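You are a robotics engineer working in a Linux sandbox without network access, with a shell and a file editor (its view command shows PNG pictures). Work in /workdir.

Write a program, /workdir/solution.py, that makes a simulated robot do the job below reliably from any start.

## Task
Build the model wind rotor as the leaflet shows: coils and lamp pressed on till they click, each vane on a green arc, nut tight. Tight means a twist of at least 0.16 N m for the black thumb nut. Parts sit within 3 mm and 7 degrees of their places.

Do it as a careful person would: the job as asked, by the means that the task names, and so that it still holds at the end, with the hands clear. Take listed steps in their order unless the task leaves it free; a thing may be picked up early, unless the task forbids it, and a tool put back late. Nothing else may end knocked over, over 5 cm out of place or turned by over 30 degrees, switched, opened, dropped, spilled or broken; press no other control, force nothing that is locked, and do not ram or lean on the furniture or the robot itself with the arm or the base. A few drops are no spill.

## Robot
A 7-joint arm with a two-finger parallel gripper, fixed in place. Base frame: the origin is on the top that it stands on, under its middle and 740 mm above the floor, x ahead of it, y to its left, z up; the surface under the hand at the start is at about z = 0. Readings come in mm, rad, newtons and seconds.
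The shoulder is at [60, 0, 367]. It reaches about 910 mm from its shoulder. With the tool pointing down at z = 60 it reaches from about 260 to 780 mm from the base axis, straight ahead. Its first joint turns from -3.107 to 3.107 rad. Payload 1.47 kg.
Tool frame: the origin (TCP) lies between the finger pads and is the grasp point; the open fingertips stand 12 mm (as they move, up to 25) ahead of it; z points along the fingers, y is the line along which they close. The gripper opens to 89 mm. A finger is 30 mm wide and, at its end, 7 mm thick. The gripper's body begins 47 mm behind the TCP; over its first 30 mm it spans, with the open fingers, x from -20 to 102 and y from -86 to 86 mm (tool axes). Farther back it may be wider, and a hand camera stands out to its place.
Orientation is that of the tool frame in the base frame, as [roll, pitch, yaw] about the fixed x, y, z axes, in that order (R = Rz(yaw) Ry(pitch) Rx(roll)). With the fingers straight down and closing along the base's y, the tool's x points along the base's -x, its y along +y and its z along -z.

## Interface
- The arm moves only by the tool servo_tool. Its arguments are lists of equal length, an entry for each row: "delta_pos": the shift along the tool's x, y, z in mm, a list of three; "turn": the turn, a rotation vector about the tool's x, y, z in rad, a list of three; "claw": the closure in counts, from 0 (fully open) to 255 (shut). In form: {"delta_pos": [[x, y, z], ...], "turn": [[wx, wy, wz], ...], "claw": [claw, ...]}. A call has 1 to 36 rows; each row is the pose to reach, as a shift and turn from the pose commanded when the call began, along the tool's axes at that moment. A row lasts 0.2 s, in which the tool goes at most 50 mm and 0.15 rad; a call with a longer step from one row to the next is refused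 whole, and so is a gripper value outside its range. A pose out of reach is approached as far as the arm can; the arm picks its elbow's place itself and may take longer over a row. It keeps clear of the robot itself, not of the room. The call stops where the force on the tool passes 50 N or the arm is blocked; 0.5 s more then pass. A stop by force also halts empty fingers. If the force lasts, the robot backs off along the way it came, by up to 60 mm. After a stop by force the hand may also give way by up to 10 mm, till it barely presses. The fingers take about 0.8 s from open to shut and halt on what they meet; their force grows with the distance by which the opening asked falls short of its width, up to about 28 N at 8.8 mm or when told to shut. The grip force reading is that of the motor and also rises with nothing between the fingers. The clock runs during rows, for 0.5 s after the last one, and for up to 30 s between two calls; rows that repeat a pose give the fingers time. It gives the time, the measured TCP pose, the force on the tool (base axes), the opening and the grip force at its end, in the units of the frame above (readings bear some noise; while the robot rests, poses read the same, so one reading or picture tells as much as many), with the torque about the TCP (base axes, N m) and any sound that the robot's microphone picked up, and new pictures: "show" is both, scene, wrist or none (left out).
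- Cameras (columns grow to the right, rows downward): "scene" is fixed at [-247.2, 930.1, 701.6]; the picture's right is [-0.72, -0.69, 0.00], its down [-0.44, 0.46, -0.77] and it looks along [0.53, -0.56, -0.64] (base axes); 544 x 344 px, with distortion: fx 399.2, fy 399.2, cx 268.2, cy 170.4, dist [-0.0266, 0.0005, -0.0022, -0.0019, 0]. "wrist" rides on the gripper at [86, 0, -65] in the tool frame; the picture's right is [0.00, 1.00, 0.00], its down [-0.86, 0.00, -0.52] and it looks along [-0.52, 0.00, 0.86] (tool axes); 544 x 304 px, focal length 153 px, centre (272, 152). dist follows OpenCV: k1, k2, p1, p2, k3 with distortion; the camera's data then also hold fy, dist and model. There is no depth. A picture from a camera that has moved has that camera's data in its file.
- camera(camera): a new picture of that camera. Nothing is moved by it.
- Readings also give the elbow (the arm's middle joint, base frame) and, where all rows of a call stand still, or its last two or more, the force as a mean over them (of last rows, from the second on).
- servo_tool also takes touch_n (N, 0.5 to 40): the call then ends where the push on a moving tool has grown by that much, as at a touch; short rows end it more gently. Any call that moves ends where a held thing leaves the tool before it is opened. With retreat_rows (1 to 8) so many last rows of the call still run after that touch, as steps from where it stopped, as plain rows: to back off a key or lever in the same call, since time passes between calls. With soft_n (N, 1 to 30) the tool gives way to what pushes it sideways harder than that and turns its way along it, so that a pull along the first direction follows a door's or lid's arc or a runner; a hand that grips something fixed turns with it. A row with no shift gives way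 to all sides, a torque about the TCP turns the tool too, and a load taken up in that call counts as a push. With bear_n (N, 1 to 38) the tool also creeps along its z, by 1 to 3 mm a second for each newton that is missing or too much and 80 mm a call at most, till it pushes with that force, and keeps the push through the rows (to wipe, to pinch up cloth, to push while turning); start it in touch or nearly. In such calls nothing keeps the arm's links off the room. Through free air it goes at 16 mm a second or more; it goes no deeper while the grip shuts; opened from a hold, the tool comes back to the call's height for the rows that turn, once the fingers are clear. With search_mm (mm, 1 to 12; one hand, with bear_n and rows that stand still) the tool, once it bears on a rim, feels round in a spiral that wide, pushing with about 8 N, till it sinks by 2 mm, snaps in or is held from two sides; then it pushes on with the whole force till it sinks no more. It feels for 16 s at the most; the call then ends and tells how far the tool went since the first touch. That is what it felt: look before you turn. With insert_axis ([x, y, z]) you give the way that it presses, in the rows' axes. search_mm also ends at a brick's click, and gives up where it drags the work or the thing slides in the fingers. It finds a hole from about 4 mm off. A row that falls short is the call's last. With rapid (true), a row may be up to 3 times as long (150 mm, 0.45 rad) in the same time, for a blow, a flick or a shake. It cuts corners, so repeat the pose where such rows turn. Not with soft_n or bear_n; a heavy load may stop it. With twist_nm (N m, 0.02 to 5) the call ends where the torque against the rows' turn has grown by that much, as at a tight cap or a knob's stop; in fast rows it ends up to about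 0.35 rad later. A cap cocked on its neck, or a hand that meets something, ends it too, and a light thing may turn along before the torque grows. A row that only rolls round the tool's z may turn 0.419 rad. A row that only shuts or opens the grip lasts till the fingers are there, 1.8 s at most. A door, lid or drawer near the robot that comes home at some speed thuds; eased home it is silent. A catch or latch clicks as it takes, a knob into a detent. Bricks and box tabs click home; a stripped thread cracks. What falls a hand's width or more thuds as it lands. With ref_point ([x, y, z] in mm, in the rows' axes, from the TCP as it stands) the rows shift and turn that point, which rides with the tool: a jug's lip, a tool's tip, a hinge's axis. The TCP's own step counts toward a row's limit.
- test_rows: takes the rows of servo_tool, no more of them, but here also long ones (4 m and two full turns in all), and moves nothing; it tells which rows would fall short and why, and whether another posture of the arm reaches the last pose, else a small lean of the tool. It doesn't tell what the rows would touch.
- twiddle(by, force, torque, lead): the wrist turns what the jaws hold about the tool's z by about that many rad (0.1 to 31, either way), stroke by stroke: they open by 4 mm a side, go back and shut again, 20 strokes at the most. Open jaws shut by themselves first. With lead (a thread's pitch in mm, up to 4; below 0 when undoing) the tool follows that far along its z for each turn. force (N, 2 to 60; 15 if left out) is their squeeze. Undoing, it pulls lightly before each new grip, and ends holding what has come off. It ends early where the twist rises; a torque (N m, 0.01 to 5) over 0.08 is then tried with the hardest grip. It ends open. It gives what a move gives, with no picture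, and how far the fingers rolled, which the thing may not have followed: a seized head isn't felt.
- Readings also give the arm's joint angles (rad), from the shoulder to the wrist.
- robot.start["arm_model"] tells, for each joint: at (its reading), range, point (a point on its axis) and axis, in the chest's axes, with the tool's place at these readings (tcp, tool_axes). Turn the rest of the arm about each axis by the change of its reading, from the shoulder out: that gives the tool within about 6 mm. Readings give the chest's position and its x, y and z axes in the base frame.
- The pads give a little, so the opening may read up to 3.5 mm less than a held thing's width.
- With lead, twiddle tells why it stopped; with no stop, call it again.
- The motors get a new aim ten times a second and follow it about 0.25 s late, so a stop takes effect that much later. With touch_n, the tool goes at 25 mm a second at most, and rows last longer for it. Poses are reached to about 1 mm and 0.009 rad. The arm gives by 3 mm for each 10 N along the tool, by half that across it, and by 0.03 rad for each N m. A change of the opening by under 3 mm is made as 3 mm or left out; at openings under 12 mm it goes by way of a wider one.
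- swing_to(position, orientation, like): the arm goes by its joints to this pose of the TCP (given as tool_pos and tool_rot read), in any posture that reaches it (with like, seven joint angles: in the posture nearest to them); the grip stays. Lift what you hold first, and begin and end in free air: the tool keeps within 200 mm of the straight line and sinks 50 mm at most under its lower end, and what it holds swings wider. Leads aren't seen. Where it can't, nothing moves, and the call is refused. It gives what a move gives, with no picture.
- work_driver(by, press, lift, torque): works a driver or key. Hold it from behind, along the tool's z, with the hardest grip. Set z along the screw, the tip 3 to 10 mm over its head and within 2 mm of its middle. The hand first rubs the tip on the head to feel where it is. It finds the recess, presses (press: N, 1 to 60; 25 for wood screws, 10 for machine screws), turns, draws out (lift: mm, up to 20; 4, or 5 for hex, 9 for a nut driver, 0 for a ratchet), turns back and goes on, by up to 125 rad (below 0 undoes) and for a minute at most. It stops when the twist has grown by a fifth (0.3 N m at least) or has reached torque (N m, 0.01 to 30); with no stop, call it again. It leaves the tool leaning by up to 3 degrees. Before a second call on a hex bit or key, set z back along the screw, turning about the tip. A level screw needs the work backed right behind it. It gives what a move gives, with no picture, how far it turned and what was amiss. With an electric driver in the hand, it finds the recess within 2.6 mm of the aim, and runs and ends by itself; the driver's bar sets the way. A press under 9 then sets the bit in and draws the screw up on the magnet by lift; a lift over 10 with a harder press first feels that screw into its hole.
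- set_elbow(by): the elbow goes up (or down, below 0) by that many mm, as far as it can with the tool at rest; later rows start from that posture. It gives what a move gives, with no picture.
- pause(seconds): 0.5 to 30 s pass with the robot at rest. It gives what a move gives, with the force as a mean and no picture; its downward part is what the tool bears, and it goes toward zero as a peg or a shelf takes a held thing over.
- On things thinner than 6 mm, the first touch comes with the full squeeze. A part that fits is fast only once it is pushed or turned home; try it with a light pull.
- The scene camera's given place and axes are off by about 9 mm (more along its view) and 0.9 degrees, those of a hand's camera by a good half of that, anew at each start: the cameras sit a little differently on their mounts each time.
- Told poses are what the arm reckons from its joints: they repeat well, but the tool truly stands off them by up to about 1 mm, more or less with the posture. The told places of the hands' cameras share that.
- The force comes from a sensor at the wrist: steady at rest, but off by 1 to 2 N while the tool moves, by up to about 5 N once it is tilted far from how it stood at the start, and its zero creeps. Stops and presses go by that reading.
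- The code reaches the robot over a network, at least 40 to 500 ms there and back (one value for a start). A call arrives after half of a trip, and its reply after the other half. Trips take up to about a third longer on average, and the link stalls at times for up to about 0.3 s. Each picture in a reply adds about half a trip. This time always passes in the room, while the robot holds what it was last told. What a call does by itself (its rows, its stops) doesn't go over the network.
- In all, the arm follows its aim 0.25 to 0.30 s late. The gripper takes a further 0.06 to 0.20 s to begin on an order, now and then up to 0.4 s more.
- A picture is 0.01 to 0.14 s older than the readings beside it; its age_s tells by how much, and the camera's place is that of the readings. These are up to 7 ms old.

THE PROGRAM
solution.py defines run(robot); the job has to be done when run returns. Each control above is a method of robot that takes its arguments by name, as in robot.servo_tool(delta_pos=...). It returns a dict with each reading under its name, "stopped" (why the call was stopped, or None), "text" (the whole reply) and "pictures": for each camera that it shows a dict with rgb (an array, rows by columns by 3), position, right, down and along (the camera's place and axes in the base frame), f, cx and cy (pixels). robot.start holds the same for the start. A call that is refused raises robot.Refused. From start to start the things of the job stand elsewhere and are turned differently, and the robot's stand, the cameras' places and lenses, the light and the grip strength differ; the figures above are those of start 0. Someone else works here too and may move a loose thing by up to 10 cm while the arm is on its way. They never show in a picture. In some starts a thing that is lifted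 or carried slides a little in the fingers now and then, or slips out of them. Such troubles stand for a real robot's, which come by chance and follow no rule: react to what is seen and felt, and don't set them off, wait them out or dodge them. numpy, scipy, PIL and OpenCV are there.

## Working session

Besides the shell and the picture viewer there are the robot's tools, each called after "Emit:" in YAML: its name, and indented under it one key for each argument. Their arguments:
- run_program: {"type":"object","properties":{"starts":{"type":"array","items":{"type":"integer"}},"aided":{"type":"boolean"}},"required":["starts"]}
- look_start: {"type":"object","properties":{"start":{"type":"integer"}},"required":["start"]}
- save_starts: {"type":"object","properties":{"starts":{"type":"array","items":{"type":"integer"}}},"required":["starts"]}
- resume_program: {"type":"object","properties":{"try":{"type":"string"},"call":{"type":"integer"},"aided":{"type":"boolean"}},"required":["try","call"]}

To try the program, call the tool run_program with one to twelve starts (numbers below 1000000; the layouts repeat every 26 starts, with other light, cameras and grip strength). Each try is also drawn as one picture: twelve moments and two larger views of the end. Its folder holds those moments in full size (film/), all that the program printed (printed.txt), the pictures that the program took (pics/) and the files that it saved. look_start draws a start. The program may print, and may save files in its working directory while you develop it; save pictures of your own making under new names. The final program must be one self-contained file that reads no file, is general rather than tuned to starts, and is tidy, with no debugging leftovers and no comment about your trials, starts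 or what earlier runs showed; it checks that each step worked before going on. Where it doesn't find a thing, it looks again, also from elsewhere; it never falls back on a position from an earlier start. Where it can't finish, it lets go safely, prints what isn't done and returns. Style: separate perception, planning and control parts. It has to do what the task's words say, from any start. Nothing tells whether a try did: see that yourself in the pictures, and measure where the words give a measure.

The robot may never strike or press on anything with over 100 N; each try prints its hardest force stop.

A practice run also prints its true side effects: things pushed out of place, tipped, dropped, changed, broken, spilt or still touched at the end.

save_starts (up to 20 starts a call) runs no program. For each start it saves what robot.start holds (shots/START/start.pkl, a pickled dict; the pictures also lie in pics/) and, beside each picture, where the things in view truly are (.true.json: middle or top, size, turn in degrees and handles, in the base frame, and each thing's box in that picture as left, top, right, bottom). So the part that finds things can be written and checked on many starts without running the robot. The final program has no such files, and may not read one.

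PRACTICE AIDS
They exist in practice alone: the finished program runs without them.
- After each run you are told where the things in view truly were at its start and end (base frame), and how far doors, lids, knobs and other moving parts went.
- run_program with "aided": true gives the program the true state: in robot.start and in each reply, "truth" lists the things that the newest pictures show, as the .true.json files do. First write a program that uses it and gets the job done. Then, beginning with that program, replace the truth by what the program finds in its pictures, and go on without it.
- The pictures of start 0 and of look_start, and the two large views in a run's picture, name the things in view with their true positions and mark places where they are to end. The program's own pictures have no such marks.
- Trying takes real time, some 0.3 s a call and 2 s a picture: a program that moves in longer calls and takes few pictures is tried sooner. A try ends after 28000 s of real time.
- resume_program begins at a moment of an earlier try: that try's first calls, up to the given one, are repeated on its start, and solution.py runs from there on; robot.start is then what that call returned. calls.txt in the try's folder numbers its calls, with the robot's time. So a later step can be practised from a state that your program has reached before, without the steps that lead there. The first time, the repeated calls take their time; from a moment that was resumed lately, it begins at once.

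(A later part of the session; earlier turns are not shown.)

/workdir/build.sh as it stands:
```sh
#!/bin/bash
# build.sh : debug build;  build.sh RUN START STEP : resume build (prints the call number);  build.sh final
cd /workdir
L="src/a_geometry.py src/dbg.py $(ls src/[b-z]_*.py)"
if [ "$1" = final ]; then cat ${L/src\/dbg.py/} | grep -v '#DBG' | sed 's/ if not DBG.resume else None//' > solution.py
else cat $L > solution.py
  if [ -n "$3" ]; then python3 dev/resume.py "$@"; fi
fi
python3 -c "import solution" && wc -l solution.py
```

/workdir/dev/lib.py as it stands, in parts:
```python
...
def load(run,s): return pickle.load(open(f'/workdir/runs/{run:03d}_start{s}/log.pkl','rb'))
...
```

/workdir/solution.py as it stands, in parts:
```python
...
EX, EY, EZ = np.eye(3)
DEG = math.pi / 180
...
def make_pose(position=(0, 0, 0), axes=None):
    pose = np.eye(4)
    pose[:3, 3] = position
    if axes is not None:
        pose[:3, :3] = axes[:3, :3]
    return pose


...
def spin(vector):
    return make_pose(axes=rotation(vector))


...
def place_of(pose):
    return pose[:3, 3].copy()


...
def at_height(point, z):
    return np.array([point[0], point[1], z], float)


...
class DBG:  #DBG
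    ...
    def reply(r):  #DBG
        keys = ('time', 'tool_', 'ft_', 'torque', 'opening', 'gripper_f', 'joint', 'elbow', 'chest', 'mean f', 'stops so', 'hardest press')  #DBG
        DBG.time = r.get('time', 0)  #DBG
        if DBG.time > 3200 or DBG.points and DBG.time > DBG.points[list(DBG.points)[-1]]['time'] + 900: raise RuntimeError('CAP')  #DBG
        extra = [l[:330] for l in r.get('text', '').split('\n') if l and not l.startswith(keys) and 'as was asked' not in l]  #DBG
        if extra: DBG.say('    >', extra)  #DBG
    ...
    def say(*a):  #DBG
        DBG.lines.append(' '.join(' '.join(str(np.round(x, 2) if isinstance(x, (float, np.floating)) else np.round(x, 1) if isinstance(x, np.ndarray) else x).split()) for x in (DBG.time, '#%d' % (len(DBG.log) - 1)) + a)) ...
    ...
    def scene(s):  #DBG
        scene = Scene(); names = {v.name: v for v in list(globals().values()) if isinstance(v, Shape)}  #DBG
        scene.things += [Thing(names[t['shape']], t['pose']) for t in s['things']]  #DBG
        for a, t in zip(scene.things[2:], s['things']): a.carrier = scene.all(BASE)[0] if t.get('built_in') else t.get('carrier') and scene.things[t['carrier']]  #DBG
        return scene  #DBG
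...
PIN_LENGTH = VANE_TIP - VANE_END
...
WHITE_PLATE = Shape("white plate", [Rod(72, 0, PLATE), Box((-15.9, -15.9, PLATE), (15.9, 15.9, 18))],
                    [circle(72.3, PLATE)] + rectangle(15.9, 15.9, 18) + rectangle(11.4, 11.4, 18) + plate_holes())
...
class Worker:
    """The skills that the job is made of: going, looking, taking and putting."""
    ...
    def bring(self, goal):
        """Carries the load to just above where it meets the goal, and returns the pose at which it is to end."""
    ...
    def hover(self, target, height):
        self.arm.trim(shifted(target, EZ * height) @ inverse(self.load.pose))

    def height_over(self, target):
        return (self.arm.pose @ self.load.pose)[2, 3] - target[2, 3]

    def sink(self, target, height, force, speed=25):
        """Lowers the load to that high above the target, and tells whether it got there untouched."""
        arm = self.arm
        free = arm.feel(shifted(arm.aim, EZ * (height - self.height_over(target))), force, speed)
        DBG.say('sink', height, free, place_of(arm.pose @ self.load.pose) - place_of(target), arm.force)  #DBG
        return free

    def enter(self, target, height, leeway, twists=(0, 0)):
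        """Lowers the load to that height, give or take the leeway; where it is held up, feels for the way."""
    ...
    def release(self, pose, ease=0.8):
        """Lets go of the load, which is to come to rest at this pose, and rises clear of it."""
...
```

```bash
cd /workdir && cat src/c_search.py
```

```text
# ======================================================================================
# Perception: finding things in a chart of the table
# ======================================================================================

def band(inner, outer, x0=0.0):
    return lambda x, y: (np.hypot(x - x0, y) >= inner) & (np.hypot(x - x0, y) < outer)


def patch(half_x, y0, y1):
    return lambda x, y: (abs(x) < half_x) & (y > y0) & (y < y1)


def border(half_x, half_y, inner, outer):
    return lambda x, y: abs(np.maximum(abs(x) - half_x, abs(y) - half_y) - (inner + outer) / 2) < (outer - inner) / 2


class Pattern:
    """How a thing looks from above at height z: regions that have a tone and regions that lack one."""

    def __init__(self, z, size, period, has, lacks):
        self.z, self.size, self.has, self.lacks = z, size, has, lacks
        self.cell = 2 if size < 35 else 4 if size < 100 else 8
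        self.yaws = np.arange(0, period, min(0.4, 1.5 * self.cell / size)) if period else [0.0]

    def kernel(self, region, yaw):
        count = math.ceil(self.size / self.cell) * 2 + 1
        x, y = np.meshgrid(*[(shares(3 * count) - 0.5) * count * self.cell] * 2)
        inside = region(x * math.cos(yaw) + y * math.sin(yaw), y * math.cos(yaw) - x * math.sin(yaw))
        return (inside.reshape(count, 3, count, 3).sum((1, 3)) / inside.sum()).astype(np.float32)

    def match(self, maps):
        """For each cell of the tones' maps, the pattern's best score and the yaw that gives it."""
        scores, yaws = 0, 0
        for yaw in self.yaws:
            means = np.array([cv2.filter2D(maps[tone], -1, self.kernel(region, yaw), borderType=cv2.BORDER_CONSTANT)
                              for tone, region in self.has + self.lacks])
            score = means[:len(self.has)].prod(0) * (1 - means[len(self.has):]).prod(0)
            scores, yaws = np.maximum(score, scores), np.where(score > scores, yaw, yaws)
        return scores, yaws


class Chart:
    """The tones of the table from above, merged from several views, in cells of 2 mm."""

    def __init__(self, views, low, high, screens=()):
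        self.views, self.screens, self.layers = views, screens, {}
        self.low = np.array(low[:2], float)
        self.counts = np.ceil((np.array(high[:2]) - self.low) / 8).astype(int) * 4

    def grid(self, z, cell):
        x, y = (self.low[k] + (np.arange(self.counts[k] * 2 // cell) + 0.5) * cell for k in (0, 1))
        return np.stack(np.broadcast_arrays(x[None], y[:, None], z), -1)

    def layer(self, z):
        if z not in self.layers:
            coarse, fine = self.grid(z, 8), self.grid(z, 2)
            total, weights = np.zeros(fine.shape[:2] + (len(TONES),), np.float32), np.full(fine.shape[:2], 1e-9)
            for view in self.views:
                steep = unit(view.eye - coarse)[..., 2]
                seen = steep > 0.4
                seen[seen] = view.shows(coarse[seen], self.screens)
                weight = cv2.resize(ndimage.binary_erosion(seen, border_value=1) * steep ** (6 if z < 40 else 1), None, fx=4, fy=4)
                used = weight > 0
                uv = view.project(fine[used])
                total[used] += np.hstack([sample(some, uv) for some in np.dsplit(view.tones, 3)]) * weight[used, None]
                weights += weight
            self.layers[z] = (total / weights[..., None]).clip(0, 1).astype(np.float32)
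        return self.layers[z]

    def find(self, pattern, count, known=()):
        """The likeliest places of the pattern outside the known things, as (score, flat pose)."""
        grid, maps, found = self.grid(0, pattern.cell), {}, []
        free = np.ones(grid.shape[:2], np.uint8)
        for thing in known:
            corners = (thing.points[:, :2] - self.low) / pattern.cell
            cv2.fillConvexPoly(free, cv2.convexHull(corners.astype(np.int32)), 0)
        for tone, _ in pattern.has + pattern.lacks:
            layer = self.layer(pattern.z)[..., TONES.index(tone)]
            maps[tone] = cv2.resize(layer, free.shape[::-1], interpolation=cv2.INTER_AREA) * free
        for turn in range(count):
            if turn == 0 or pattern.cell > 2:
                scores, yaws = pattern.match(maps)
            scores *= free
            best = np.unravel_index(scores.argmax(), scores.shape)
            found.append((scores[best], flat_pose(grid[best], yaws[best])))
            local = carry(inverse(found[-1][1]), grid)
            free[norm(local) < 18] = 0
            tone, region = pattern.has[0]
            maps[tone][ndimage.binary_dilation(region(local[..., 0], local[..., 1]), iterations=2)] *= 0.3
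        return [(score, pose) for score, pose in found if score > 0.04]


def board_pattern(bare):
    return Pattern(12, 235, math.pi, [("wood", border(135, 155, -18, -2))] + [("wood", border(135, 155, -bare, -2))] * 2,
                   [("wood", border(135, 155, 2, 18))] * 2)


def round_pattern(z, inner, outer, *tones):
    around = band(outer + 3, outer * 1.2 + 7)
    return Pattern(z, outer * 1.2 + 7, 0, [(tone, band(inner, outer - 1)) for tone in tones] + [("ground", around)],
                   [(tones[0], around)])


def lying_vane(z, half_length):
    return Pattern(z, 62, math.pi, [("green", patch(half_length, -19, 19))] * 2, [("green", border(43, 21, 4, 12))])


LYING_LAMP = Pattern(21, 26, 2 * math.pi, [("yellow", band(0, 8, 7)), ("white", band(0, 8, -9))],
                     [("yellow", band(20, 26)), ("white", band(20, 26))])
LYING_VANE = lying_vane(21, 42)
DARK_RING, YELLOW_RING = round_pattern(21, 0, 13.5, "dark", "spot"), round_pattern(21, 0, 11, "yellow")
PATTERNS = {GREEN_PLATE: round_pattern(12, 0, 72, "green"), WHITE_PLATE: round_pattern(12, 20, 72, "white"),
            DISC: Pattern(12, 70, 0, [("dark", band(0, 26)), ("dark", band(45, 52)), ("ground", band(55, 68))], [("ground", band(0, 50))]),
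            BASE: Pattern(21, 150, math.pi, [("slate", border(100, 75, -30, -2)), ("ground", border(100, 75, 3, 18))], []),
            COLLAR: round_pattern(12, 4, 11, "red"),
            TUBE: Pattern(75, 18, 0, [("spot", band(0, 8)), ("ground", band(11, 17))], [("ground", band(0, 7)), ("spot", band(11, 17))]),
            COIL: DARK_RING, NUT: DARK_RING, BEARING: YELLOW_RING, LAMP: YELLOW_RING,
            VANE_BOARD: board_pattern(135), DISC_BOARD: board_pattern(18)}
LYING_PATTERNS = {VANE: LYING_VANE, LAMP: LYING_LAMP}
FALLEN_PATTERNS = {plate: Pattern(28, 100, 0, [(tone, band(18, plate.radius - 8))] * 2, [(tone, band(plate.radius + 8, plate.radius + 25))])
                   for plate, tone in ((GREEN_PLATE, "green"), (WHITE_PLATE, "white"), (DISC, "dark"))}

# Turns about a shape's own axis that a pattern cannot tell apart.
QUARTER = np.arange(0, 90, 15) * DEG
LOOKALIKE_TURNS = {BASE: (0, math.pi), VANE_BOARD: (0, math.pi), VANE: np.arange(8) * math.pi / 4,
                   GREEN_PLATE: QUARTER, WHITE_PLATE: QUARTER, DISC: QUARTER}

# The share of a part in some tone at which it is ruled out, and at which it is fully believed.
TINTS = {VANE: ("green", 0.02, 0.09), GREEN_PLATE: ("green", 0.2, 0.5), COLLAR: ("red", 0.1, 0.4), NUT: ("dark", 0.1, 0.4),
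         LAMP: ("yellow", 0.1, 0.3), BEARING: ("yellow", 0.1, 0.3), COIL: ("green", 0.25, 0.1), TUBE: ("green", 0.9, 0.6)}
LYING_TINTS = {**TINTS, VANE: ("green", 0.5, 0.97), TUBE: ("spot", 0.1, 0.4)}
TABLE_COLOUR = np.array([0.454, 0.5, 0.507])  # as a share of white


def best_views(thing, views, screens, count=3):
    points = carry(thing.pose, thing.shape.points[::1 + len(thing.shape.points) // 30])
    points = points[points[:, 2] < points[:, 2].min() + 100]
    worth = [view.shows(points, screens).mean() ** 2 / norm(view.eye - points.mean(0)) ** 2 for view in views]
    return [views[k] for k in np.argsort(worth)[::-1][:count] if worth[k] >= 0.25 * max(worth)]


def share_of(tone, points, views, others):
    """How much of the tone the views show at these points."""
    found = [sample(view.tones[..., TONES.index(tone)], view.project(points[view.shows(points, others)])) for view in views]
    return np.concatenate(found + [[0]]).clip(0, 1).mean()


def credit(thing, views, others=()):
    """How well the views bear the thing's edges and its colour out, from 0 to 1."""
    score = np.mean([agreement(thing, view, others) for view in views]) * ramp(thing.points[:, 2].min(), -13, -3)
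    if thing.shape is TUBE:  # its sides mirror the table, and any two parallel lines would pass for them
        ends = credit(Thing(TUBE_ENDS, thing.pose), views, others)
        score = max(score, ends) if thing.upright else min(score, 1.3 * ends)
    if thing.shape in TINTS:
        tone, none, full = (TINTS if thing.upright else LYING_TINTS)[thing.shape]
        score *= ramp(share_of(tone, carry(thing.pose, thing.shape.core), views, others), none, full)
        if tone in ("yellow", "red"):  # a fold in a rag has its own colour all round it
            around = thing.middle + heading(2 * math.pi * shares(24)) * 1.7 * thing.shape.size
            score *= ramp(share_of(tone, around, views, others), 0.35, 0.15)
    return score


def face_base(base, views):
    """Turns the base round if the lamp's pin and its label show at the opposite corner."""
    corner = np.array([(x, y, BASE_TOP) for x in range(34, 88) for y in range(-69, -48)])
    base.pose = max((base.pose @ turn for turn in turns(2)),
                    key=lambda pose: np.median([sample(view.rgb, view.project(carry(pose, corner))).std(0).sum() for view in views]))


def settle(shape, poses, views, give, others=(), reach=4):
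    """Fits the shape from each of the poses and their lookalikes, and returns the best (credit, thing)."""
    trials = [Thing(shape, turned(pose, pose[:3, 2] * turn, carry(pose, shape.middle)))
              for pose in poses for turn in LOOKALIKE_TURNS.get(shape, [0])]
    for thing in trials:
        fit([thing], views, give, np.geomspace(reach, 2, 4), others)
    best = max(trials, key=lambda thing: credit(thing, views, others))
    fit([best], views, give, (2, 1.5), others)
    return credit(best, views, others), best


def track(group, views, span):
    """The motion of the group's first thing, if it is seen to have slid by up to span with the rest on it; else None."""
    def moved(motion):
        return [Thing(thing.shape, motion @ thing.pose) for thing in group]

    def score(motion):
        thing, *riders = moved(motion)
        return credit(thing, views, riders)

    def likeliest(angle):
        turn = turned(np.eye(4), EZ * angle, group[0].middle)
        thing, *riders = moved(turn)
        thing, *riders = moved(shifted(turn, shifts[sum(view.match(thing, shifts, riders) for view in views).argmax()]))
        fit([thing], views, FLAT, (4, 3, 2, 1.5), riders)
        return thing.pose @ inverse(group[0].pose)

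    before = score(np.eye(4))
    if before > 0.55:
        return None
    shifts = np.array([(x, y, 0) for x, y in itertools.product(np.arange(-span, span, 2.5), repeat=2) if math.hypot(x, y) < span])
    motion = max(map(likeliest, (shares(group[0].shape.size / 10) - 0.5) * 0.5), key=score)
    DBG.say('track', group[0].shape.name, before, score(motion), moved(motion)[0].middle - group[0].middle, DBG.error(moved(motion)[0]))  #DBG
    return motion if score(motion) > max(0.45, before + 0.15) else None


def fallen_plate(thing, views, others):
    """The (credit, thing) of a plate that may have come down on other things and lie tilted."""
    rims = [Thing(RIMS[thing.shape], shifted(turned(thing.pose, lean / 80, thing.middle), EZ * height))
            for height in (0, 20, 45) for lean in SIDESTEPS[:9]]
    for rim in rims:
        fit([rim], views, FREE * [1, 1, 3, 1, 1, 1], (20, 14, 10, 7, 5, 3, 2), others)
    return settle(thing.shape, [max(rims, key=lambda rim: credit(rim, views, others)).pose], views, FREE, others)


def close_fit(thing, views, others):
    """The (credit, thing) that close views show at a thing's place; one that stands is level unless they show otherwise."""
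    shape, foot = thing.shape, thing.points[:, 2].min()
    if thing.upright:
        foot = Thing(shape, thing.levelled).points[:, 2].min()
        floors = (0, BOARD_TOP) if foot < BOARD_TOP + 3 and shape is not VANE else [foot]
        trials = [(settle(shape, [shifted(thing.levelled, EZ * (z - foot))], views, FLAT, others, 8), z) for z in floors]
        (score, seen), _ = max(trials, key=lambda trial: trial[0][0] - 0.02 * abs(trial[1] - foot))
    else:
        score, seen = settle(shape, [thing.pose], views, FREE, others, 8)
    if thing.upright or score < 0.68:
        poses = [seen.pose] + [shifted(thing.pose, aside / 4) for aside in SIDESTEPS[1:9] if not thing.upright]
        if 0.25 < score < 0.6:
            poses += [shifted(seen.pose, unit(seen.middle - view.eye) * depth) for view in views for depth in (-16, -8, 8, 16)]
        if shape.radius < 16 and score < 0.5:
            under = at_height(seen.middle, foot)
            poses += [shifted(turn @ lying_poses(shape)[0], under) for turn in turns(12)] + [make_pose(under)]
        loose_score, loose = fallen_plate(thing, views, others) if shape in RIMS else settle(shape, poses, views, FREE, others, 8)
        if loose_score > score + (0.15 if thing.upright else 0.03) and loose.points[:, 2].min() > -6:
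            return loose_score, loose
    return score, seen


def held_vane(load, view):
    """The (agreement, pose) of a vane that is held by its posts and may have rolled or be the other way round."""
    def trial(flip, roll, tip, slide):
        pose = turned(load.pose @ flat_pose(EZ * slide, (flip + roll) * DEG), EY * tip * DEG, EZ * 18)
        seen = Thing(VANE, view.tool @ pose)
        fit([seen], [view], [0.4, 4, 4, 0.08, 0.004, 0.12], (4, 3, 2, 1.5), frame=axes_from(seen.pose[:3, 2], view.tool[:3, 1]))
        return agreement(seen, view) - 0.02 * np.count_nonzero([flip, roll, tip, slide]), seen.pose @ spin(EZ * flip * DEG)

    guesses = itertools.product((0, 180), (0, 12, -12), ((0, 0), (6, 0), (-6, 0), (0, 7), (0, -7)))
    score, pose = max((trial(flip, roll, *slip) for flip, roll, slip in guesses), key=lambda found: found[0])
    return score, pose @ make_pose(unit(carry(inverse(pose), view.eye)) * [2, 2, -2])  # blur thins the posts, as distance does


def hanging_vane(load, view, others):
    """The pose in the tool's frame of a vane that is held by its top; only its ends show whether it has slid or tipped."""
    def trial(slide, tip, give):
        seen = Thing(VANE_ENDS, turned(shifted(ends.pose, -EZ * slide), frame[:, 1] * tip * DEG, ends.middle + EZ * 15))
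        fit([seen], [view], give, (3, 2, 1.5), others, frame=frame)
        return agreement(seen, view, others), inverse(view.tool) @ shifted(seen.pose, -blur)

    ends, frame = Thing(VANE_ENDS, view.tool @ load.pose), axes_from(EZ, view.tool[:3, 0])
    blur = 2.5 * unit(ends.top - view.eye)  # blur makes it look that much farther off
    ends.pose = shifted(ends.pose, blur)
    if len(view.outline(ends, others)[0]) < len(view.outline(ends)[0]) - 1:
        return load.pose
    trials = [trial(slide, tip, [1, 0.5, 3, 0.004, 0.05, 0.03]) for slide in (0, 4, 8, 12) for tip in (0, 4, -4, 8, -8)]
    score, pose = max(trials, key=lambda found: found[0])
    return pose if score > max(0.45, trial(0, 0, [1, 0.5, 1, 0.004, 0.004, 0.004])[0] + 0.12) else load.pose


def held_pose(load, views, others, may_tip):
    """The pose of a load in the tool's frame; it may have slid downward and tipped between the pads."""
    def score(pose, view):
        seen = Thing(load.shape, view.tool @ pose)
        frame = axes_from(seen.middle - view.eye, view.tool[:3, 1])
        fit([seen], [view], [0.5, 0.3, 3, 0.002, 0.002, 0.002], (2, 1.5, 1.5), others, frame=frame)
        return agreement(seen, view, others)

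    def trial(slide, tip):
        pose = turned(shifted(load.pose, -tool[2, :3] * slide), EY * tip * DEG, EZ * 18)
        return np.mean([score(pose, view) for view in views]) - 0.07 * (bool(slide) + bool(tip)) - 0.004 * (slide + abs(tip)), pose

    def twisted(pose, twist):
        plate = Thing(load.shape, pose @ spin(EZ * twist * DEG))
        fit([plate], views[:1], [2, 2, 2, 0.03, 0.03, 0.03], (3, 2, 1.5), others)
        return plate

    tool = views[0].tool
    trials = [trial(slide, tip) for slide in range(0, 13, 2) for tip in ((0, 4, -4, 8, -8) if may_tip else [0])]
    best, pose = max(trials, key=lambda found: found[0])
    seen = Thing(load.shape, tool @ (pose if best > 0.3 else load.pose))
    if load.shape in SLABS:
        seen = max((twisted(seen.pose, twist) for twist in range(-12, 13, 3) if load.shape is GREEN_PLATE or not twist),
                   key=lambda plate: agreement(plate, views[0], others) - 0.1 * difference(plate.pose, seen.pose)[1])
    elif load.shape is VANE and may_tip and best < 0.4:
        seen.pose = max(held_vane(load, views[0]), (max(0.43, best + 0.15), seen.pose), key=lambda found: found[0])[1]
    DBG.note(load=inverse(tool) @ seen.pose, shape=load.shape.name)  #DBG
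    off = inverse(tool @ load.pose) @ seen.pose; DBG.say('load', [int(100 * t) for t in (trials[0][0], best, 0, 0)], carry(off, load.shape.middle) - load.shape.middle, rotvec(off) / DEG, DBG.error(Thing(load.shape, views[-1].tool @ inverse(tool) @ seen.pose)))  #DBG
    return inverse(tool) @ seen.pose


def rotor_turn(things, views, others, angles):
    """The turn about the first thing's axis, by one of the angles, that lays all the things best on the views."""
    def motion(angle):
        return turned(np.eye(4), EZ * angle, things[0].middle)

    def score(angle):
        moved = [Thing(thing.shape, motion(angle) @ thing.pose) for thing in things]
        return sum(credit(thing, views, others + moved[:k] + moved[k + 1:]) for k, thing in enumerate(moved)) - 0.02 * abs(angle)

    return motion(max(angles, key=score))


def search(chart, scene, shapes, lying=False):
    """Finds things of these shapes, which share a pattern, as far as they are there."""
    pattern = (LYING_PATTERNS if lying else PATTERNS)[shapes[0]]
    boards = scene.all(VANE_BOARD, DISC_BOARD)
    known = [thing for thing in scene.things if thing.shape not in (TABLE, BACKDROP) and thing not in boards]
    spare = 0 if pattern is LYING_VANE else {2: 7, 4: 2, 8: 1}[pattern.cell]
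    table = []
    for likeness, spot in chart.find(pattern, len(shapes) + spare, boards if shapes[0] in (VANE_BOARD, DISC_BOARD) else known):
        if pattern.cell < 8:
            spot = shifted(spot, EZ * scene.floor(place_of(spot)))
            likeness /= 1 + (min([apart(board.middle, place_of(spot)) for board in boards] or [0]) / 380) ** 6
        row = {}
        for shape in set(shapes):
            pose = spot @ lying_poses(shape)[0] if lying else spot
            views = best_views(Thing(shape, pose), chart.views, chart.screens)
            score, thing = settle(shape, [pose], views, FREE if lying else FLAT, chart.screens)
            row[shape] = score * likeness ** 0.5, thing
        table.append([row[shape] for shape in shapes])
    scores = np.array([[score for score, _ in row] for row in table]).reshape(-1, len(shapes))
    chosen = [table[i][j] for i, j in zip(*linear_sum_assignment(scores, maximize=True))]
    DBG.found = sorted(scores.max(1), reverse=True)  #DBG
    return [thing for score, thing in chosen if score > 0.1]


def scan(views, scene, shape, goal):
    """The likeliest poses of a part by its outline alone: on its way into the goal, or at rest anywhere in sight."""
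    def best(pose, shifts):
        thing = Thing(shape, pose)
        near = sorted(views, key=lambda view: norm(view.project(thing.middle) - view.centre * [1, 0.7]))[:2]
        scores = np.mean([view.match(thing, shifts, [scene.stand]) for view in near], 0)
        return scores.max(), Thing(shape, shifted(pose, shifts[scores.argmax()]))

    rests = [] if shape is VANE else [np.eye(4)]
    if shape.radius < 16:
        count = 48 if shape is TUBE else 16
        rests += [turn @ lying_poses(shape)[0] for turn in turns(count)[:count if shape is LAMP else count // 2]]
    hits = [best(goal.anchor.pose @ seat, np.outer(np.arange(0, goal.rise + 2, 2), EZ)) for seat in goal.seats[:8]]
    cells = np.array([(x, y, 0) for x in range(-24, 25, 2) for y in range(-24, 25, 2)])
    for x, y in itertools.product(*(range(low, high, 50) for low, high in zip(*WORKSPACE))):
        if any(apart(view.eye, (x, y)) < 0.9 * view.eye[2] for view in views):
            shifts = cells + np.outer(scene.floor(cells + (x, y, 0)), EZ)
            hits += [best(shifted(rest, (x, y, 0)), shifts) for rest in rests]
    hits = (thing for _, thing in sorted(hits, key=lambda hit: -hit[0]) if not scene.is_taken(thing))
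    return [settle(shape, [thing.pose], best_views(thing, views, [scene.stand]), FLAT, scene.screens(thing), 3)[1]
            for thing in itertools.islice(hits, 12)]


def strays(views, scene):
    """The likeliest poses of a vane that stands in a holder, lies on other things or leans on them."""
    screens = scene.all(STAND, LEAFLET, VANE, GREEN_PLATE)
    chart = Chart(views, *WORKSPACE, screens)
    found = [Thing(VANE, board.pose @ seat) for board in scene.all(VANE_BOARD) for seat in HOLDER_SEATS]
    for vane in found:
        fit([vane], best_views(vane, views, screens), FLAT, (5, 3, 2), screens)
    for z in 20, 38, 55, 72:
        for _, spot in chart.find(lying_vane(z, 36), 1):
            poses = [shifted(spot, EZ * (z - 5)) @ spin(EY * (slope + math.pi / 2)) @ make_pose(-VANE.middle) for slope in (0, 0.45, -0.45)]
            found.append(settle(VANE, poses, best_views(Thing(VANE, poses[0]), views, screens), FREE, screens, 6)[1])
    return found


def candidates(views, scene, shape, goal):
    """Where a part that is missing may be, the likeliest first."""
    chart, found = Chart(views, *WORKSPACE, scene.all(STAND, LEAFLET)), scan(views, scene, shape, goal)
    for lying, patterns in enumerate((PATTERNS, LYING_PATTERNS)):
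        found += search(chart, scene, [shape], lying) if shape in patterns else []
    found += strays(views, scene) if shape is VANE else []
    for _, spot in chart.find(FALLEN_PATTERNS[shape], 3) if shape in RIMS else ():
        plate = Thing(shape, spot)
        found.append(fallen_plate(plate, best_views(plate, views, chart.screens), scene.screens(plate))[1])
    scores = {thing: credit(thing, best_views(thing, views, chart.screens), scene.screens(thing))
              for thing in found if not scene.is_taken(thing)}
    found = [thing for thing in sorted(scores, key=scores.get, reverse=True) if scores[thing] > 0.2]
    DBG.say('candidates', *['%s%s %.2f' % (np.round(t.middle).astype(int), 'U' * int(t.upright), scores[t]) for t in found[:4]])  #DBG
    return [thing for k, thing in enumerate(found) if all(norm(thing.middle - other.middle) > 12 for other in found[:k])]


def find_leaflet(views, scene):
    """Finds the leaflet, which stands behind the gap between the boards and parallel to them."""
    boards = scene.all(VANE_BOARD, DISC_BOARD)
    gap = np.mean([place_of(board.pose) for board in boards], 0)
    bench = flat_pose(gap, yaw_of(boards[0].pose) + math.pi * ((gap - SHOULDER) @ boards[0].pose[:3, 1] < 0))
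    poses = [bench @ make_pose((x, y, 0)) for x in range(-100, 101, 20) for y in range(150, 231, 10)]
    views = best_views(Thing(LEAFLET, poses[len(poses) // 2]), views, [scene.stand])
    return settle(LEAFLET, poses, views, FLAT * [1, 1, 1, 1, 1, 0.02], [scene.stand])[1]


def take_white(views, screens):
    """Sets the camera's white by the white plate, which is the brightest big disc on a darker ground."""
    grid = Chart(views, *WORKSPACE).grid(12, 8)
    colours = np.zeros(grid.shape)
    nearest = np.full(grid.shape[:2], math.inf)
    for view in views:
        closer = (apart(grid, view.eye) < nearest) & view.shows(grid.reshape(-1, 3), screens).reshape(nearest.shape)
        colours[closer], nearest[closer] = sample(view.rgb, view.project(grid[closer])), apart(grid[closer], view.eye)
    pattern, light = Pattern(12, 100, 0, [], []), colours.min(-1)
    inside, around = (pattern.kernel(region, 0) > 0 for region in (band(24, 66), band(78, 94)))
    score = ndimage.percentile_filter(light, 25, footprint=inside) - ndimage.percentile_filter(light, 75, footprint=around)
    distance = apart(grid, grid[np.unravel_index(score.argmax(), score.shape)])
    white = np.median(colours[distance < 62], 0)
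    if white.max() > 228:  # an overexposed plate loses its hue, which the table then has to give
        guesses = colours[distance < 450].clip(1) / TABLE_COLOUR
        misfit = np.log(guesses / white)
        hue = np.median(guesses[(np.ptp(misfit, axis=1) < 0.25) & (abs(misfit.mean(1)) < 0.45)], 0)
        white = hue * (white / hue).max()
    views[0].camera.white = white


def calibrate(plate, far, close, screens):
    """Finds how the camera sits on the hand from views of a plate, and tells whether they all agree."""
    camera, trials = far[0].camera, []
    rough = camera.error
    for shift in SIDESTEPS[:9]:
        camera.error, seen = rough + np.append(0.2 * shift @ camera.mount[:3, :3], np.zeros(3)), Thing(plate.shape, plate.pose)
        fit([seen], far, FLAT, (6, 4, 2), screens)
        fit([seen], far + close, FLAT, (10, 8, 6, 4, 3, 2, 1.5), screens, calibrate=True)
        trials.append(([agreement(seen, view, screens) for view in close], camera.error, seen.pose))
    scores, camera.error, plate.pose = max(trials, key=lambda trial: min(trial[0]))
    camera.clarity = np.clip(camera.clarity * np.mean(scores) / 0.78, 0.7, 1.05)
    DBG.say('calibrated', camera.error[:3], camera.error[3:] / DEG, np.array(scores) * 100, [int(100 * min(t[0])) for t in trials])  #DBG
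    return min(scores) > 0.75 * max(scores) > 0.3


def take_stock(views, scene, wanted):
    """Adds to the scene what it lacks of the wanted shapes, as far as the views show it."""
    chart = None
    for shapes, lying in SEARCH_ORDER:
        lacking = [shape for shape in shapes for _ in range(wanted.count(shape) - len(scene.all(shape)))]
        if lacking:
            if chart is None or chart.screens != scene.all(STAND, LEAFLET):
                chart = Chart(views, *WORKSPACE, scene.all(STAND, LEAFLET))
            scene.things += search(chart, scene, lacking, lying)
            DBG.stock.append((shapes[0].name[:3], [int(100 * x) for x in DBG.found]))  #DBG


WORKSPACE = (-400, -850), (950, 850)
SEARCH_ORDER = [((VANE_BOARD,), False), ((DISC_BOARD,), False), ((BASE,), False),
                ((GREEN_PLATE,), False), ((WHITE_PLATE,), False), ((DISC,), False),
                ((VANE,), True), ((LAMP,), True), ((LAMP, BEARING), False), ((COIL, NUT), False),
                ((COLLAR,), False), ((TUBE,), False)]
```

```bash
cd /workdir && cat > dev/drill3.py <<'E'


_cap, _put, _count = Worker.cap, Worker.put, [0, 0]


def _bad_cap(job, target):
    _count[0] += 1
    if _count[0] > 2:
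        return _cap(job, target)
    job.enter(target, PIN_LENGTH + 6, 4)
    twist = 5 if _count[0] == 1 else -20
    target = make_pose(at_height(place_of(job.arm.pose @ job.load.pose), target[2, 3]), target) @ spin(EZ * twist * DEG)
    job.hover(target, job.height_over(target))
    job.sink(target, -2, 3, 8)
    DBG.say('DRILL green', twist)


def _bad_put(job, goal):
    if job.load.shape is WHITE_PLATE and goal.anchor is not job.scene.table and not _count[1]:
        _count[1] = 1
        target = job.bring(goal)
        job.enter(target, 30, 6)
        job.hover(target @ spin(EZ * 25 * DEG), job.height_over(target))
        job.sink(target, 0, 3, 10)
        DBG.say('DRILL white')
        return job.release(target)
    return _put(job, goal)


Worker.cap, Worker.put = _bad_cap, _bad_put
E
./build.sh && sed -i 's/DBG.time > 3200/DBG.time > 4200/' solution.py && cat dev/drill3.py >> solution.py && python3 -c "import solution"
```

```text
2631 solution.py
```

Emit:
run_program:
  starts: [2,6,12,13,18,24]
  aided: true

```text
start 2: the program ran to its end; ended at 1772 s after 1049 calls; force stops 0; side effects: none; picture: runs/039_start2/film.png
truly, at the start (base frame, mm): rotor base middle [358.0, 15.0, 92.0], turned -92.0 degrees; brass bearing middle [265.0, 385.0, 17.0], turned -90.0 degrees; black magnet disc middle [279.0, -339.0, 20.0], turned -102.0 degrees; white rotor plate middle [230.0, -204.0, 15.0], turned -102.0 degrees; green rotor plate middle [379.0, -234.0, 15.0], turned -102.0 degrees; spacer tube middle [397.0, -385.0, 41.0], turned 75.0 degrees; red collar middle [269.0, 332.0, 11.0], turned -96.0 degrees; rotor vane middle [517.0, 339.0, 11.0], turned -64.0 degrees; rotor vane middle [389.0, 156.0, 20.0], turned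 -137.0 degrees; rotor vane middle [426.0, 423.0, 20.0], turned 49.0 degrees; rotor vane middle [270.0, 290.0, 16.0], turned 55.0 degrees; copper coil middle [180.0, 407.0, 15.0], turned -77.0 degrees; copper coil middle [103.0, 352.0, 9.0], turned -44.0 degrees; copper coil middle [179.0, 207.0, 15.0], turned 95.0 degrees; copper coil middle [79.0, 292.0, 9.0], turned -56.0 degrees; yellow signal lamp middle [405.0, 294.0, 16.0], turned 66.0 degrees
truly, at the end (base frame, mm): rotor base middle [358.0, 15.0, 92.0], turned -92.0 degrees; black magnet disc middle [358.0, 15.0, 57.0], turned -3.0 degrees; white rotor plate middle [358.0, 14.0, 60.0], turned -93.0 degrees; green rotor plate middle [379.0, -234.0, 15.0], turned -102.0 degrees; spacer tube middle [226.0, -27.0, 8.0], turned -58.0 degrees; red collar middle [269.0, 332.0, 11.0], turned -96.0 degrees; rotor vane middle [517.0, 339.0, 11.0], turned -64.0 degrees; rotor vane middle [403.0, 169.0, 19.0], turned -123.0 degrees; rotor vane middle [426.0, 424.0, 20.0], turned 49.0 degrees; rotor vane middle [269.0, 290.0, 16.0], turned 55.0 degrees; yellow signal lamp middle [300.0, -63.0, 39.0], turned -16.0 degrees; black thumb nut middle [229.0, 130.0, 8.0], turned 62.0 degrees; vane board middle [314.0, 296.0, 7.0], turned -90.0 degrees
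Setback: the white plate doesn't sit in its place
Setback: the spacer tube doesn't sit in its place
Setback: the spacer tube is no longer where it was
Setback: the spacer tube is no longer where it was
Setback: the spacer tube is no longer where it was
Setback: a part was not where it had been
Setback: the fingers missed the spacer tube
Setback: the fingers missed the spacer tube
Setback: the fingers missed the spacer tube
Setback: the fingers missed the spacer tube
Setback: the fingers missed the spacer tube
Setback: the fingers missed the spacer tube
Setback: a part slipped out of the fingers
Giving up: a part slipped out of the fingers
Not built in: spacer tube, vane, vane, vane, vane, green plate, collar, thumb nut.

start 6: the program crashed; ended at 2076 s after 1272 calls; force stops 0; side effects: rotor vane is still touched; picture: runs/039_start6/film.png
truly, at the start (base frame, mm): rotor base middle [401.0, -28.0, 92.0], turned -18.0 degrees; brass bearing middle [672.0, 297.0, 17.0], turned -135.0 degrees; black magnet disc middle [152.0, -285.0, 20.0], turned -129.0 degrees; white rotor plate middle [172.0, -142.0, 15.0], turned -129.0 degrees; green rotor plate middle [289.0, -239.0, 15.0], turned -129.0 degrees; red collar middle [629.0, 254.0, 11.0], turned -135.0 degrees; rotor vane middle [717.0, 55.0, 13.0], turned -33.0 degrees; rotor vane middle [571.0, 214.0, 16.0], turned -17.0 degrees; rotor vane middle [835.0, 187.0, 19.0], turned -114.0 degrees; rotor vane middle [663.0, 168.0, 16.0], turned -131.0 degrees; copper coil middle [480.0, 402.0, 9.0], turned 33.0 degrees; copper coil middle [517.0, 348.0, 9.0], turned 147.0 degrees; copper coil middle [477.0, 302.0, 9.0], turned 6.0 degrees; copper coil middle [494.0, 235.0, 15.0],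 turned 147.0 degrees; yellow signal lamp middle [598.0, 164.0, 17.0], turned -85.0 degrees; black thumb nut middle [563.0, 61.0, 8.0], turned 119.0 degrees
truly, at the end (base frame, mm): rotor base middle [401.0, -28.0, 92.0], turned -18.0 degrees; black magnet disc middle [400.0, -28.0, 57.0], turned 14.0 degrees; white rotor plate middle [400.0, -27.0, 60.0], turned -165.0 degrees; green rotor plate middle [289.0, -239.0, 15.0], turned -129.0 degrees; spacer tube middle [400.0, -28.0, 106.0], turned -55.0 degrees; red collar middle [629.0, 255.0, 11.0], turned -135.0 degrees; rotor vane middle [717.0, 55.0, 13.0], turned -33.0 degrees; rotor vane middle [618.0, 134.0, 63.0], turned 87.0 degrees; rotor vane middle [839.0, 192.0, 15.0], turned -124.0 degrees; rotor vane middle [663.0, 168.0, 16.0], turned -131.0 degrees; yellow signal lamp middle [460.0, -105.0, 39.0], turned -143.0 degrees; black thumb nut middle [563.0, 61.0, 8.0], turned 119.0 degrees; vane board middle [643.0, 199.0, 7.0], turned -135.0 degrees; leaflet middle [618.0, -209.0, 133.0], turned -135.0 degrees
pins didn't find their holes
Traceback (most recent call last):
  File "solution.py", line 2626, in run
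    work()
    ~~~~^^
  File "solution.py", line 2594, in build
    self.persist(self.add_next)
    ~~~~~~~~~~~~^^^^^^^^^^^^^^^
  File "solution.py", line 2611, in persist
    self.recover(setback, failures)
    ~~~~~~~~~~~~^^^^^^^^^^^^^^^^^^^
  File "solution.py", line 2442, in recover
    self.set_down(failures - 2 + (self.load.grip in CHORD_GRIPS))
    ~~~~~~~~~~~~~^^^^^^^^^^^^^^^^^^^^^^^^^^^^^^^^^^^^^^^^^^^^^^^^
  File "solution.py", line 2424, in set_down
    return self.put(goal)
           ~~~~~~~~^^^^^^
  File "solution.py", line 2658, in _bad_put
    return _put(job, goal)
  File "solution.py", line 2182, in put
    self.plant(target)
    ~~~~~~~~~~^^^^^^^^
  File "solution.py", line 2135, in plant
    if not self.plug(target, TOP_PROBES):
           ~~~~~~~~~^^^^^^^^^^^^^^^^^^^^
  File "solution.py", line 2112, in plug
    heights.append(probe(offset))
                   ~~~~~^^^^^^^^
  File "solution.py", line 2107, in probe
    self.sink(target, -2, force, 8)
    ~~~~~~~~~^^^^^^^^^^^^^^^^^^^^^^
  File "solution.py", line 2079, in sink
    free = arm.feel(shifted(arm.aim, EZ * (height - self.height_over(target))), force, speed)
  File "solution.py", line 1723, in feel
    return self.follow([pose], speed, touch_n=force, **options)
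           ~~~~~~~~~~~^^^^^^^^^^^^^^^^^^^^^^^^^^^^^^^^^^^^^^^^^
  File "solution.py", line 1712, in follow
    if not self.send(rows[:count], **options):
           ~~~~~~~~~^^^^^^^^^^^^^^^^^^^^^^^^^
  File "solution.py", line 1697, in send
    self.act("servo_tool", **self.rows(poses), **options)
    ~~~~~~~~^^^^^^^^^^^^^^^^^^^^^^^^^^^^^^^^^^^^^^^^^^^^^
  File "solution.py", line 1683, in act
    self.read(getattr(self.robot, control)(**arguments))
    ~~~~~~~~~^^^^^^^^^^^^^^^^^^^^^^^^^^^^^^^^^^^^^^^^^^^
  File "solution.py", line 1674, in read
    DBG.reply(reply)  #DBG
    ~~~~~~~~~^^^^^^^
  File "solution.py", line 189, in reply
    if DBG.time > 4200 or DBG.points and DBG.time > DBG.points[list(DBG.points)[-1]]['time'] + 900: raise RuntimeError('CAP')  #DBG
                                                                                                    ^^^^^^^^^^^^^^^^^^^^^^^^^
RuntimeError: CAP

start 12: the program ran to its end; ended at 2282 s after 1281 calls; force stops 0; side effects: none; picture: runs/039_start12/film.png
truly, at the start (base frame, mm): rotor base middle [346.0, 132.0, 92.0], turned -84.0 degrees; brass bearing middle [265.0, 535.0, 17.0], turned -90.0 degrees; black magnet disc middle [293.0, -271.0, 20.0], turned -82.0 degrees; white rotor plate middle [201.0, -160.0, 15.0], turned -82.0 degrees; green rotor plate middle [351.0, -139.0, 15.0], turned -82.0 degrees; spacer tube middle [385.0, -287.0, 41.0], turned -161.0 degrees; red collar middle [265.0, 475.0, 11.0], turned -90.0 degrees; rotor vane middle [493.0, 399.0, 17.0], turned 71.0 degrees; rotor vane middle [331.0, 298.0, 18.0], turned -20.0 degrees; rotor vane middle [467.0, 552.0, 15.0], turned -170.0 degrees; rotor vane middle [232.0, 183.0, 10.0], turned 172.0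 degrees; copper coil middle [56.0, 457.0, 9.0], turned -3.0 degrees; copper coil middle [110.0, 484.0, 9.0], turned 155.0 degrees; copper coil middle [177.0, 344.0, 15.0], turned -88.0 degrees; copper coil middle [53.0, 357.0, 9.0], turned 69.0 degrees; yellow signal lamp middle [338.0, 430.0, 17.0], turned -79.0 degrees
truly, at the end (base frame, mm): rotor base middle [346.0, 131.0, 92.0], turned -84.0 degrees; white rotor plate middle [346.0, 130.0, 60.0], turned 25.0 degrees; green rotor plate middle [346.0, 131.0, 151.0], turned -64.0 degrees; red collar middle [346.0, 130.0, 165.0], turned 147.0 degrees; rotor vane middle [307.0, 106.0, 100.0], turned 25.0 degrees; rotor vane middle [385.0, 155.0, 100.0], turned -155.0 degrees; rotor vane middle [370.0, 91.0, 100.0], turned 116.0 degrees; rotor vane middle [322.0, 170.0, 100.0], turned 115.0 degrees; yellow signal lamp middle [299.0, 46.0, 39.0], turned -21.0 degrees; black thumb nut middle [346.0, 131.0, 178.0], turned -21.0 degrees; leaflet middle [589.0, 122.0, 133.0], turned -90.0 degrees; disc board middle [284.0, -204.0, 13.0], turned -82.0 degrees
Setback: the white plate doesn't sit in its place
Setback: the magnet disc isn't where it was
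Setback: the vane's pins didn't find the holder
The rotor is built.

start 13: the program ran to its end; ended at 1822 s after 1178 calls; force stops 1, the hardest at 50 N; side effects: none; picture: runs/039_start13/film.png
truly, at the start (base frame, mm): rotor base middle [306.0, 75.0, 92.0], turned 171.0 degrees; brass bearing middle [271.0, 524.0, 17.0], turned -159.0 degrees; black magnet disc middle [315.0, -233.0, 20.0], turned -90.0 degrees; white rotor plate middle [239.0, -110.0, 15.0], turned -90.0 degrees; green rotor plate middle [391.0, -110.0, 15.0], turned -90.0 degrees; spacer tube middle [431.0, -309.0, 35.0], turned 179.0 degrees; red collar middle [265.0, 475.0, 11.0], turned -90.0 degrees; rotor vane middle [475.0, 450.0, 15.0], turned 162.0 degrees; rotor vane middle [278.0, 415.0, 16.0], turned -104.0 degrees; rotor vane middle [417.0, 559.0, 18.0], turned -83.0 degrees; rotor vane middle [438.0, 225.0, 10.0], turned 12.0 degrees; copper coil middle [69.0, 451.0, 9.0], turned -48.0 degrees; copper coil middle [7.0, 476.0, 9.0], turned 17.0 degrees; copper coil middle [196.0, 294.0, 9.0], turned 169.0 degrees; copper coil middle [98.0, 335.0, 9.0], turned 175.0 degrees; yellow signal lamp middle [438.0, 334.0, 16.0], turned -163.0 degrees
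truly, at the end (base frame, mm): rotor base middle [306.0, 75.0, 92.0], turned 171.0 degrees; white rotor plate middle [306.0, 76.0, 60.0], turned -69.0 degrees; green rotor plate middle [306.0, 76.0, 151.0], turned 21.0 degrees; rotor vane middle [265.0, 54.0, 100.0], turned 21.0 degrees; rotor vane middle [348.0, 98.0, 100.0], turned -160.0 degrees; rotor vane middle [285.0, 117.0, 100.0], turned 111.0 degrees; yellow signal lamp middle [235.0, 142.0, 39.0], turned 53.0 degrees; black thumb nut middle [306.0, 75.0, 178.0], turned -61.0 degrees; leaflet middle [585.0, 140.0, 133.0], turned -90.0 degrees; disc board middle [315.0, -165.0, 13.0], turned -90.0 degrees; vane board middle [315.0, 445.0, 7.0], turned -90.0 degrees
Setback: the white plate doesn't sit in its place
Setback: the green plate doesn't sit in its place
Setback: there is no place to look from
Setback: the green plate doesn't sit in its place
The rotor is built.

start 18: the program ran to its end; ended at 1897 s after 1252 calls; force stops 0; side effects: none; picture: runs/039_start18/film.png
truly, at the start (base frame, mm): rotor base middle [338.0, 111.0, 92.0], turned 27.0 degrees; brass bearing middle [265.0, 485.0, 17.0], turned -90.0 degrees; black magnet disc middle [293.0, -323.0, 20.0], turned -88.0 degrees; white rotor plate middle [213.0, -202.0, 15.0], turned -88.0 degrees; green rotor plate middle [365.0, -197.0, 15.0], turned -88.0 degrees; spacer tube middle [421.0, -319.0, 41.0], turned 50.0 degrees; red collar middle [265.0, 425.0, 11.0], turned -90.0 degrees; rotor vane middle [410.0, 506.0, 18.0], turned 97.0 degrees; rotor vane middle [293.0, 365.0, 16.0], turned -30.0 degrees; rotor vane middle [316.0, 535.0, 19.0], turned -41.0 degrees; rotor vane middle [355.0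, 262.0, 20.0], turned -163.0 degrees; copper coil middle [68.0, 464.0, 9.0], turned 107.0 degrees; copper coil middle [197.0, 460.0, 15.0], turned -60.0 degrees; copper coil middle [116.0, 390.0, 9.0], turned -42.0 degrees; copper coil middle [115.0, 332.0, 9.0], turned -163.0 degrees; yellow signal lamp middle [381.0, 334.0, 16.0], turned 1.0 degrees
truly, at the end (base frame, mm): rotor base middle [339.0, 111.0, 92.0], turned 27.0 degrees; white rotor plate middle [338.0, 111.0, 60.0], turned 46.0 degrees; green rotor plate middle [339.0, 110.0, 151.0], turned -45.0 degrees; rotor vane middle [310.0, 74.0, 100.0], turned 45.0 degrees; rotor vane middle [368.0, 147.0, 100.0], turned 46.0 degrees; rotor vane middle [303.0, 139.0, 100.0], turned 136.0 degrees; rotor vane middle [375.0, 82.0, 100.0], turned 136.0 degrees; yellow signal lamp middle [435.0, 98.0, 39.0], turned -120.0 degrees; black thumb nut middle [339.0, 111.0, 178.0], turned -106.0 degrees; leaflet middle [585.0, 90.0, 133.0], turned -90.0 degrees; vane board middle [314.0, 395.0, 7.0], turned -90.0 degrees
Setback: the white plate doesn't sit in its place
Setback: the green plate doesn't sit in its place
Setback: the green plate doesn't sit in its place
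The rotor is built.

start 24: the program ran to its end; ended at 2107 s after 1365 calls; force stops 0; side effects: none; picture: runs/039_start24/film.png
truly, at the start (base frame, mm): rotor base middle [337.0, -115.0, 92.0], turned -49.0 degrees; brass bearing middle [566.0, 191.0, 17.0], turned -135.0 degrees; black magnet disc middle [5.0, -397.0, 20.0], turned -130.0 degrees; white rotor plate middle [25.0, -254.0, 15.0], turned -130.0 degrees; green rotor plate middle [142.0, -351.0, 15.0], turned -130.0 degrees; spacer tube middle [79.0, -481.0, 41.0], turned -130.0 degrees; red collar middle [523.0, 148.0, 11.0], turned -135.0 degrees; rotor vane middle [708.0, 126.0, 18.0], turned 88.0 degrees; rotor vane middle [489.0, -26.0, 18.0], turned -105.0 degrees; rotor vane middle [646.0, 78.0, 24.0], turned 44.0 degrees; rotor vane middle [496.0, -120.0, 10.0], turned 55.0 degrees; copper coil middle [458.0, 341.0, 9.0], turned -71.0 degrees; copper coil middle [380.0, 270.0, 9.0], turned 149.0 degrees; copper coil middle [405.0, 125.0, 15.0], turned -174.0 degrees; copper coil middle [217.0, 215.0, 9.0], turned -143.0 degrees; yellow signal lamp middle [484.0, 46.0, 16.0], turned 50.0 degrees
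truly, at the end (base frame, mm): rotor base middle [285.0, -88.0, 92.0], turned -49.0 degrees; white rotor plate middle [285.0, -89.0, 60.0], turned -133.0 degrees; green rotor plate middle [285.0, -89.0, 151.0], turned -43.0 degrees; spacer tube middle [285.0, -89.0, 106.0], turned -169.0 degrees; red collar middle [285.0, -89.0, 165.0], turned 144.0 degrees; rotor vane middle [322.0, -117.0, 100.0], turned 135.0 degrees; rotor vane middle [248.0, -61.0, 100.0], turned 135.0 degrees; rotor vane middle [312.0, -52.0, 100.0], turned -132.0 degrees; black thumb nut middle [285.0, -88.0, 178.0], turned 134.0 degrees; vane board middle [538.0, 92.0, 7.0], turned -135.0 degrees
Setback: the base isn't where it was
Setback: the white plate doesn't sit in its place
Setback: the green plate doesn't sit in its place
Setback: the green plate doesn't sit in its place
Setback: the green plate didn't go on the vanes' pins
The rotor is built.
```

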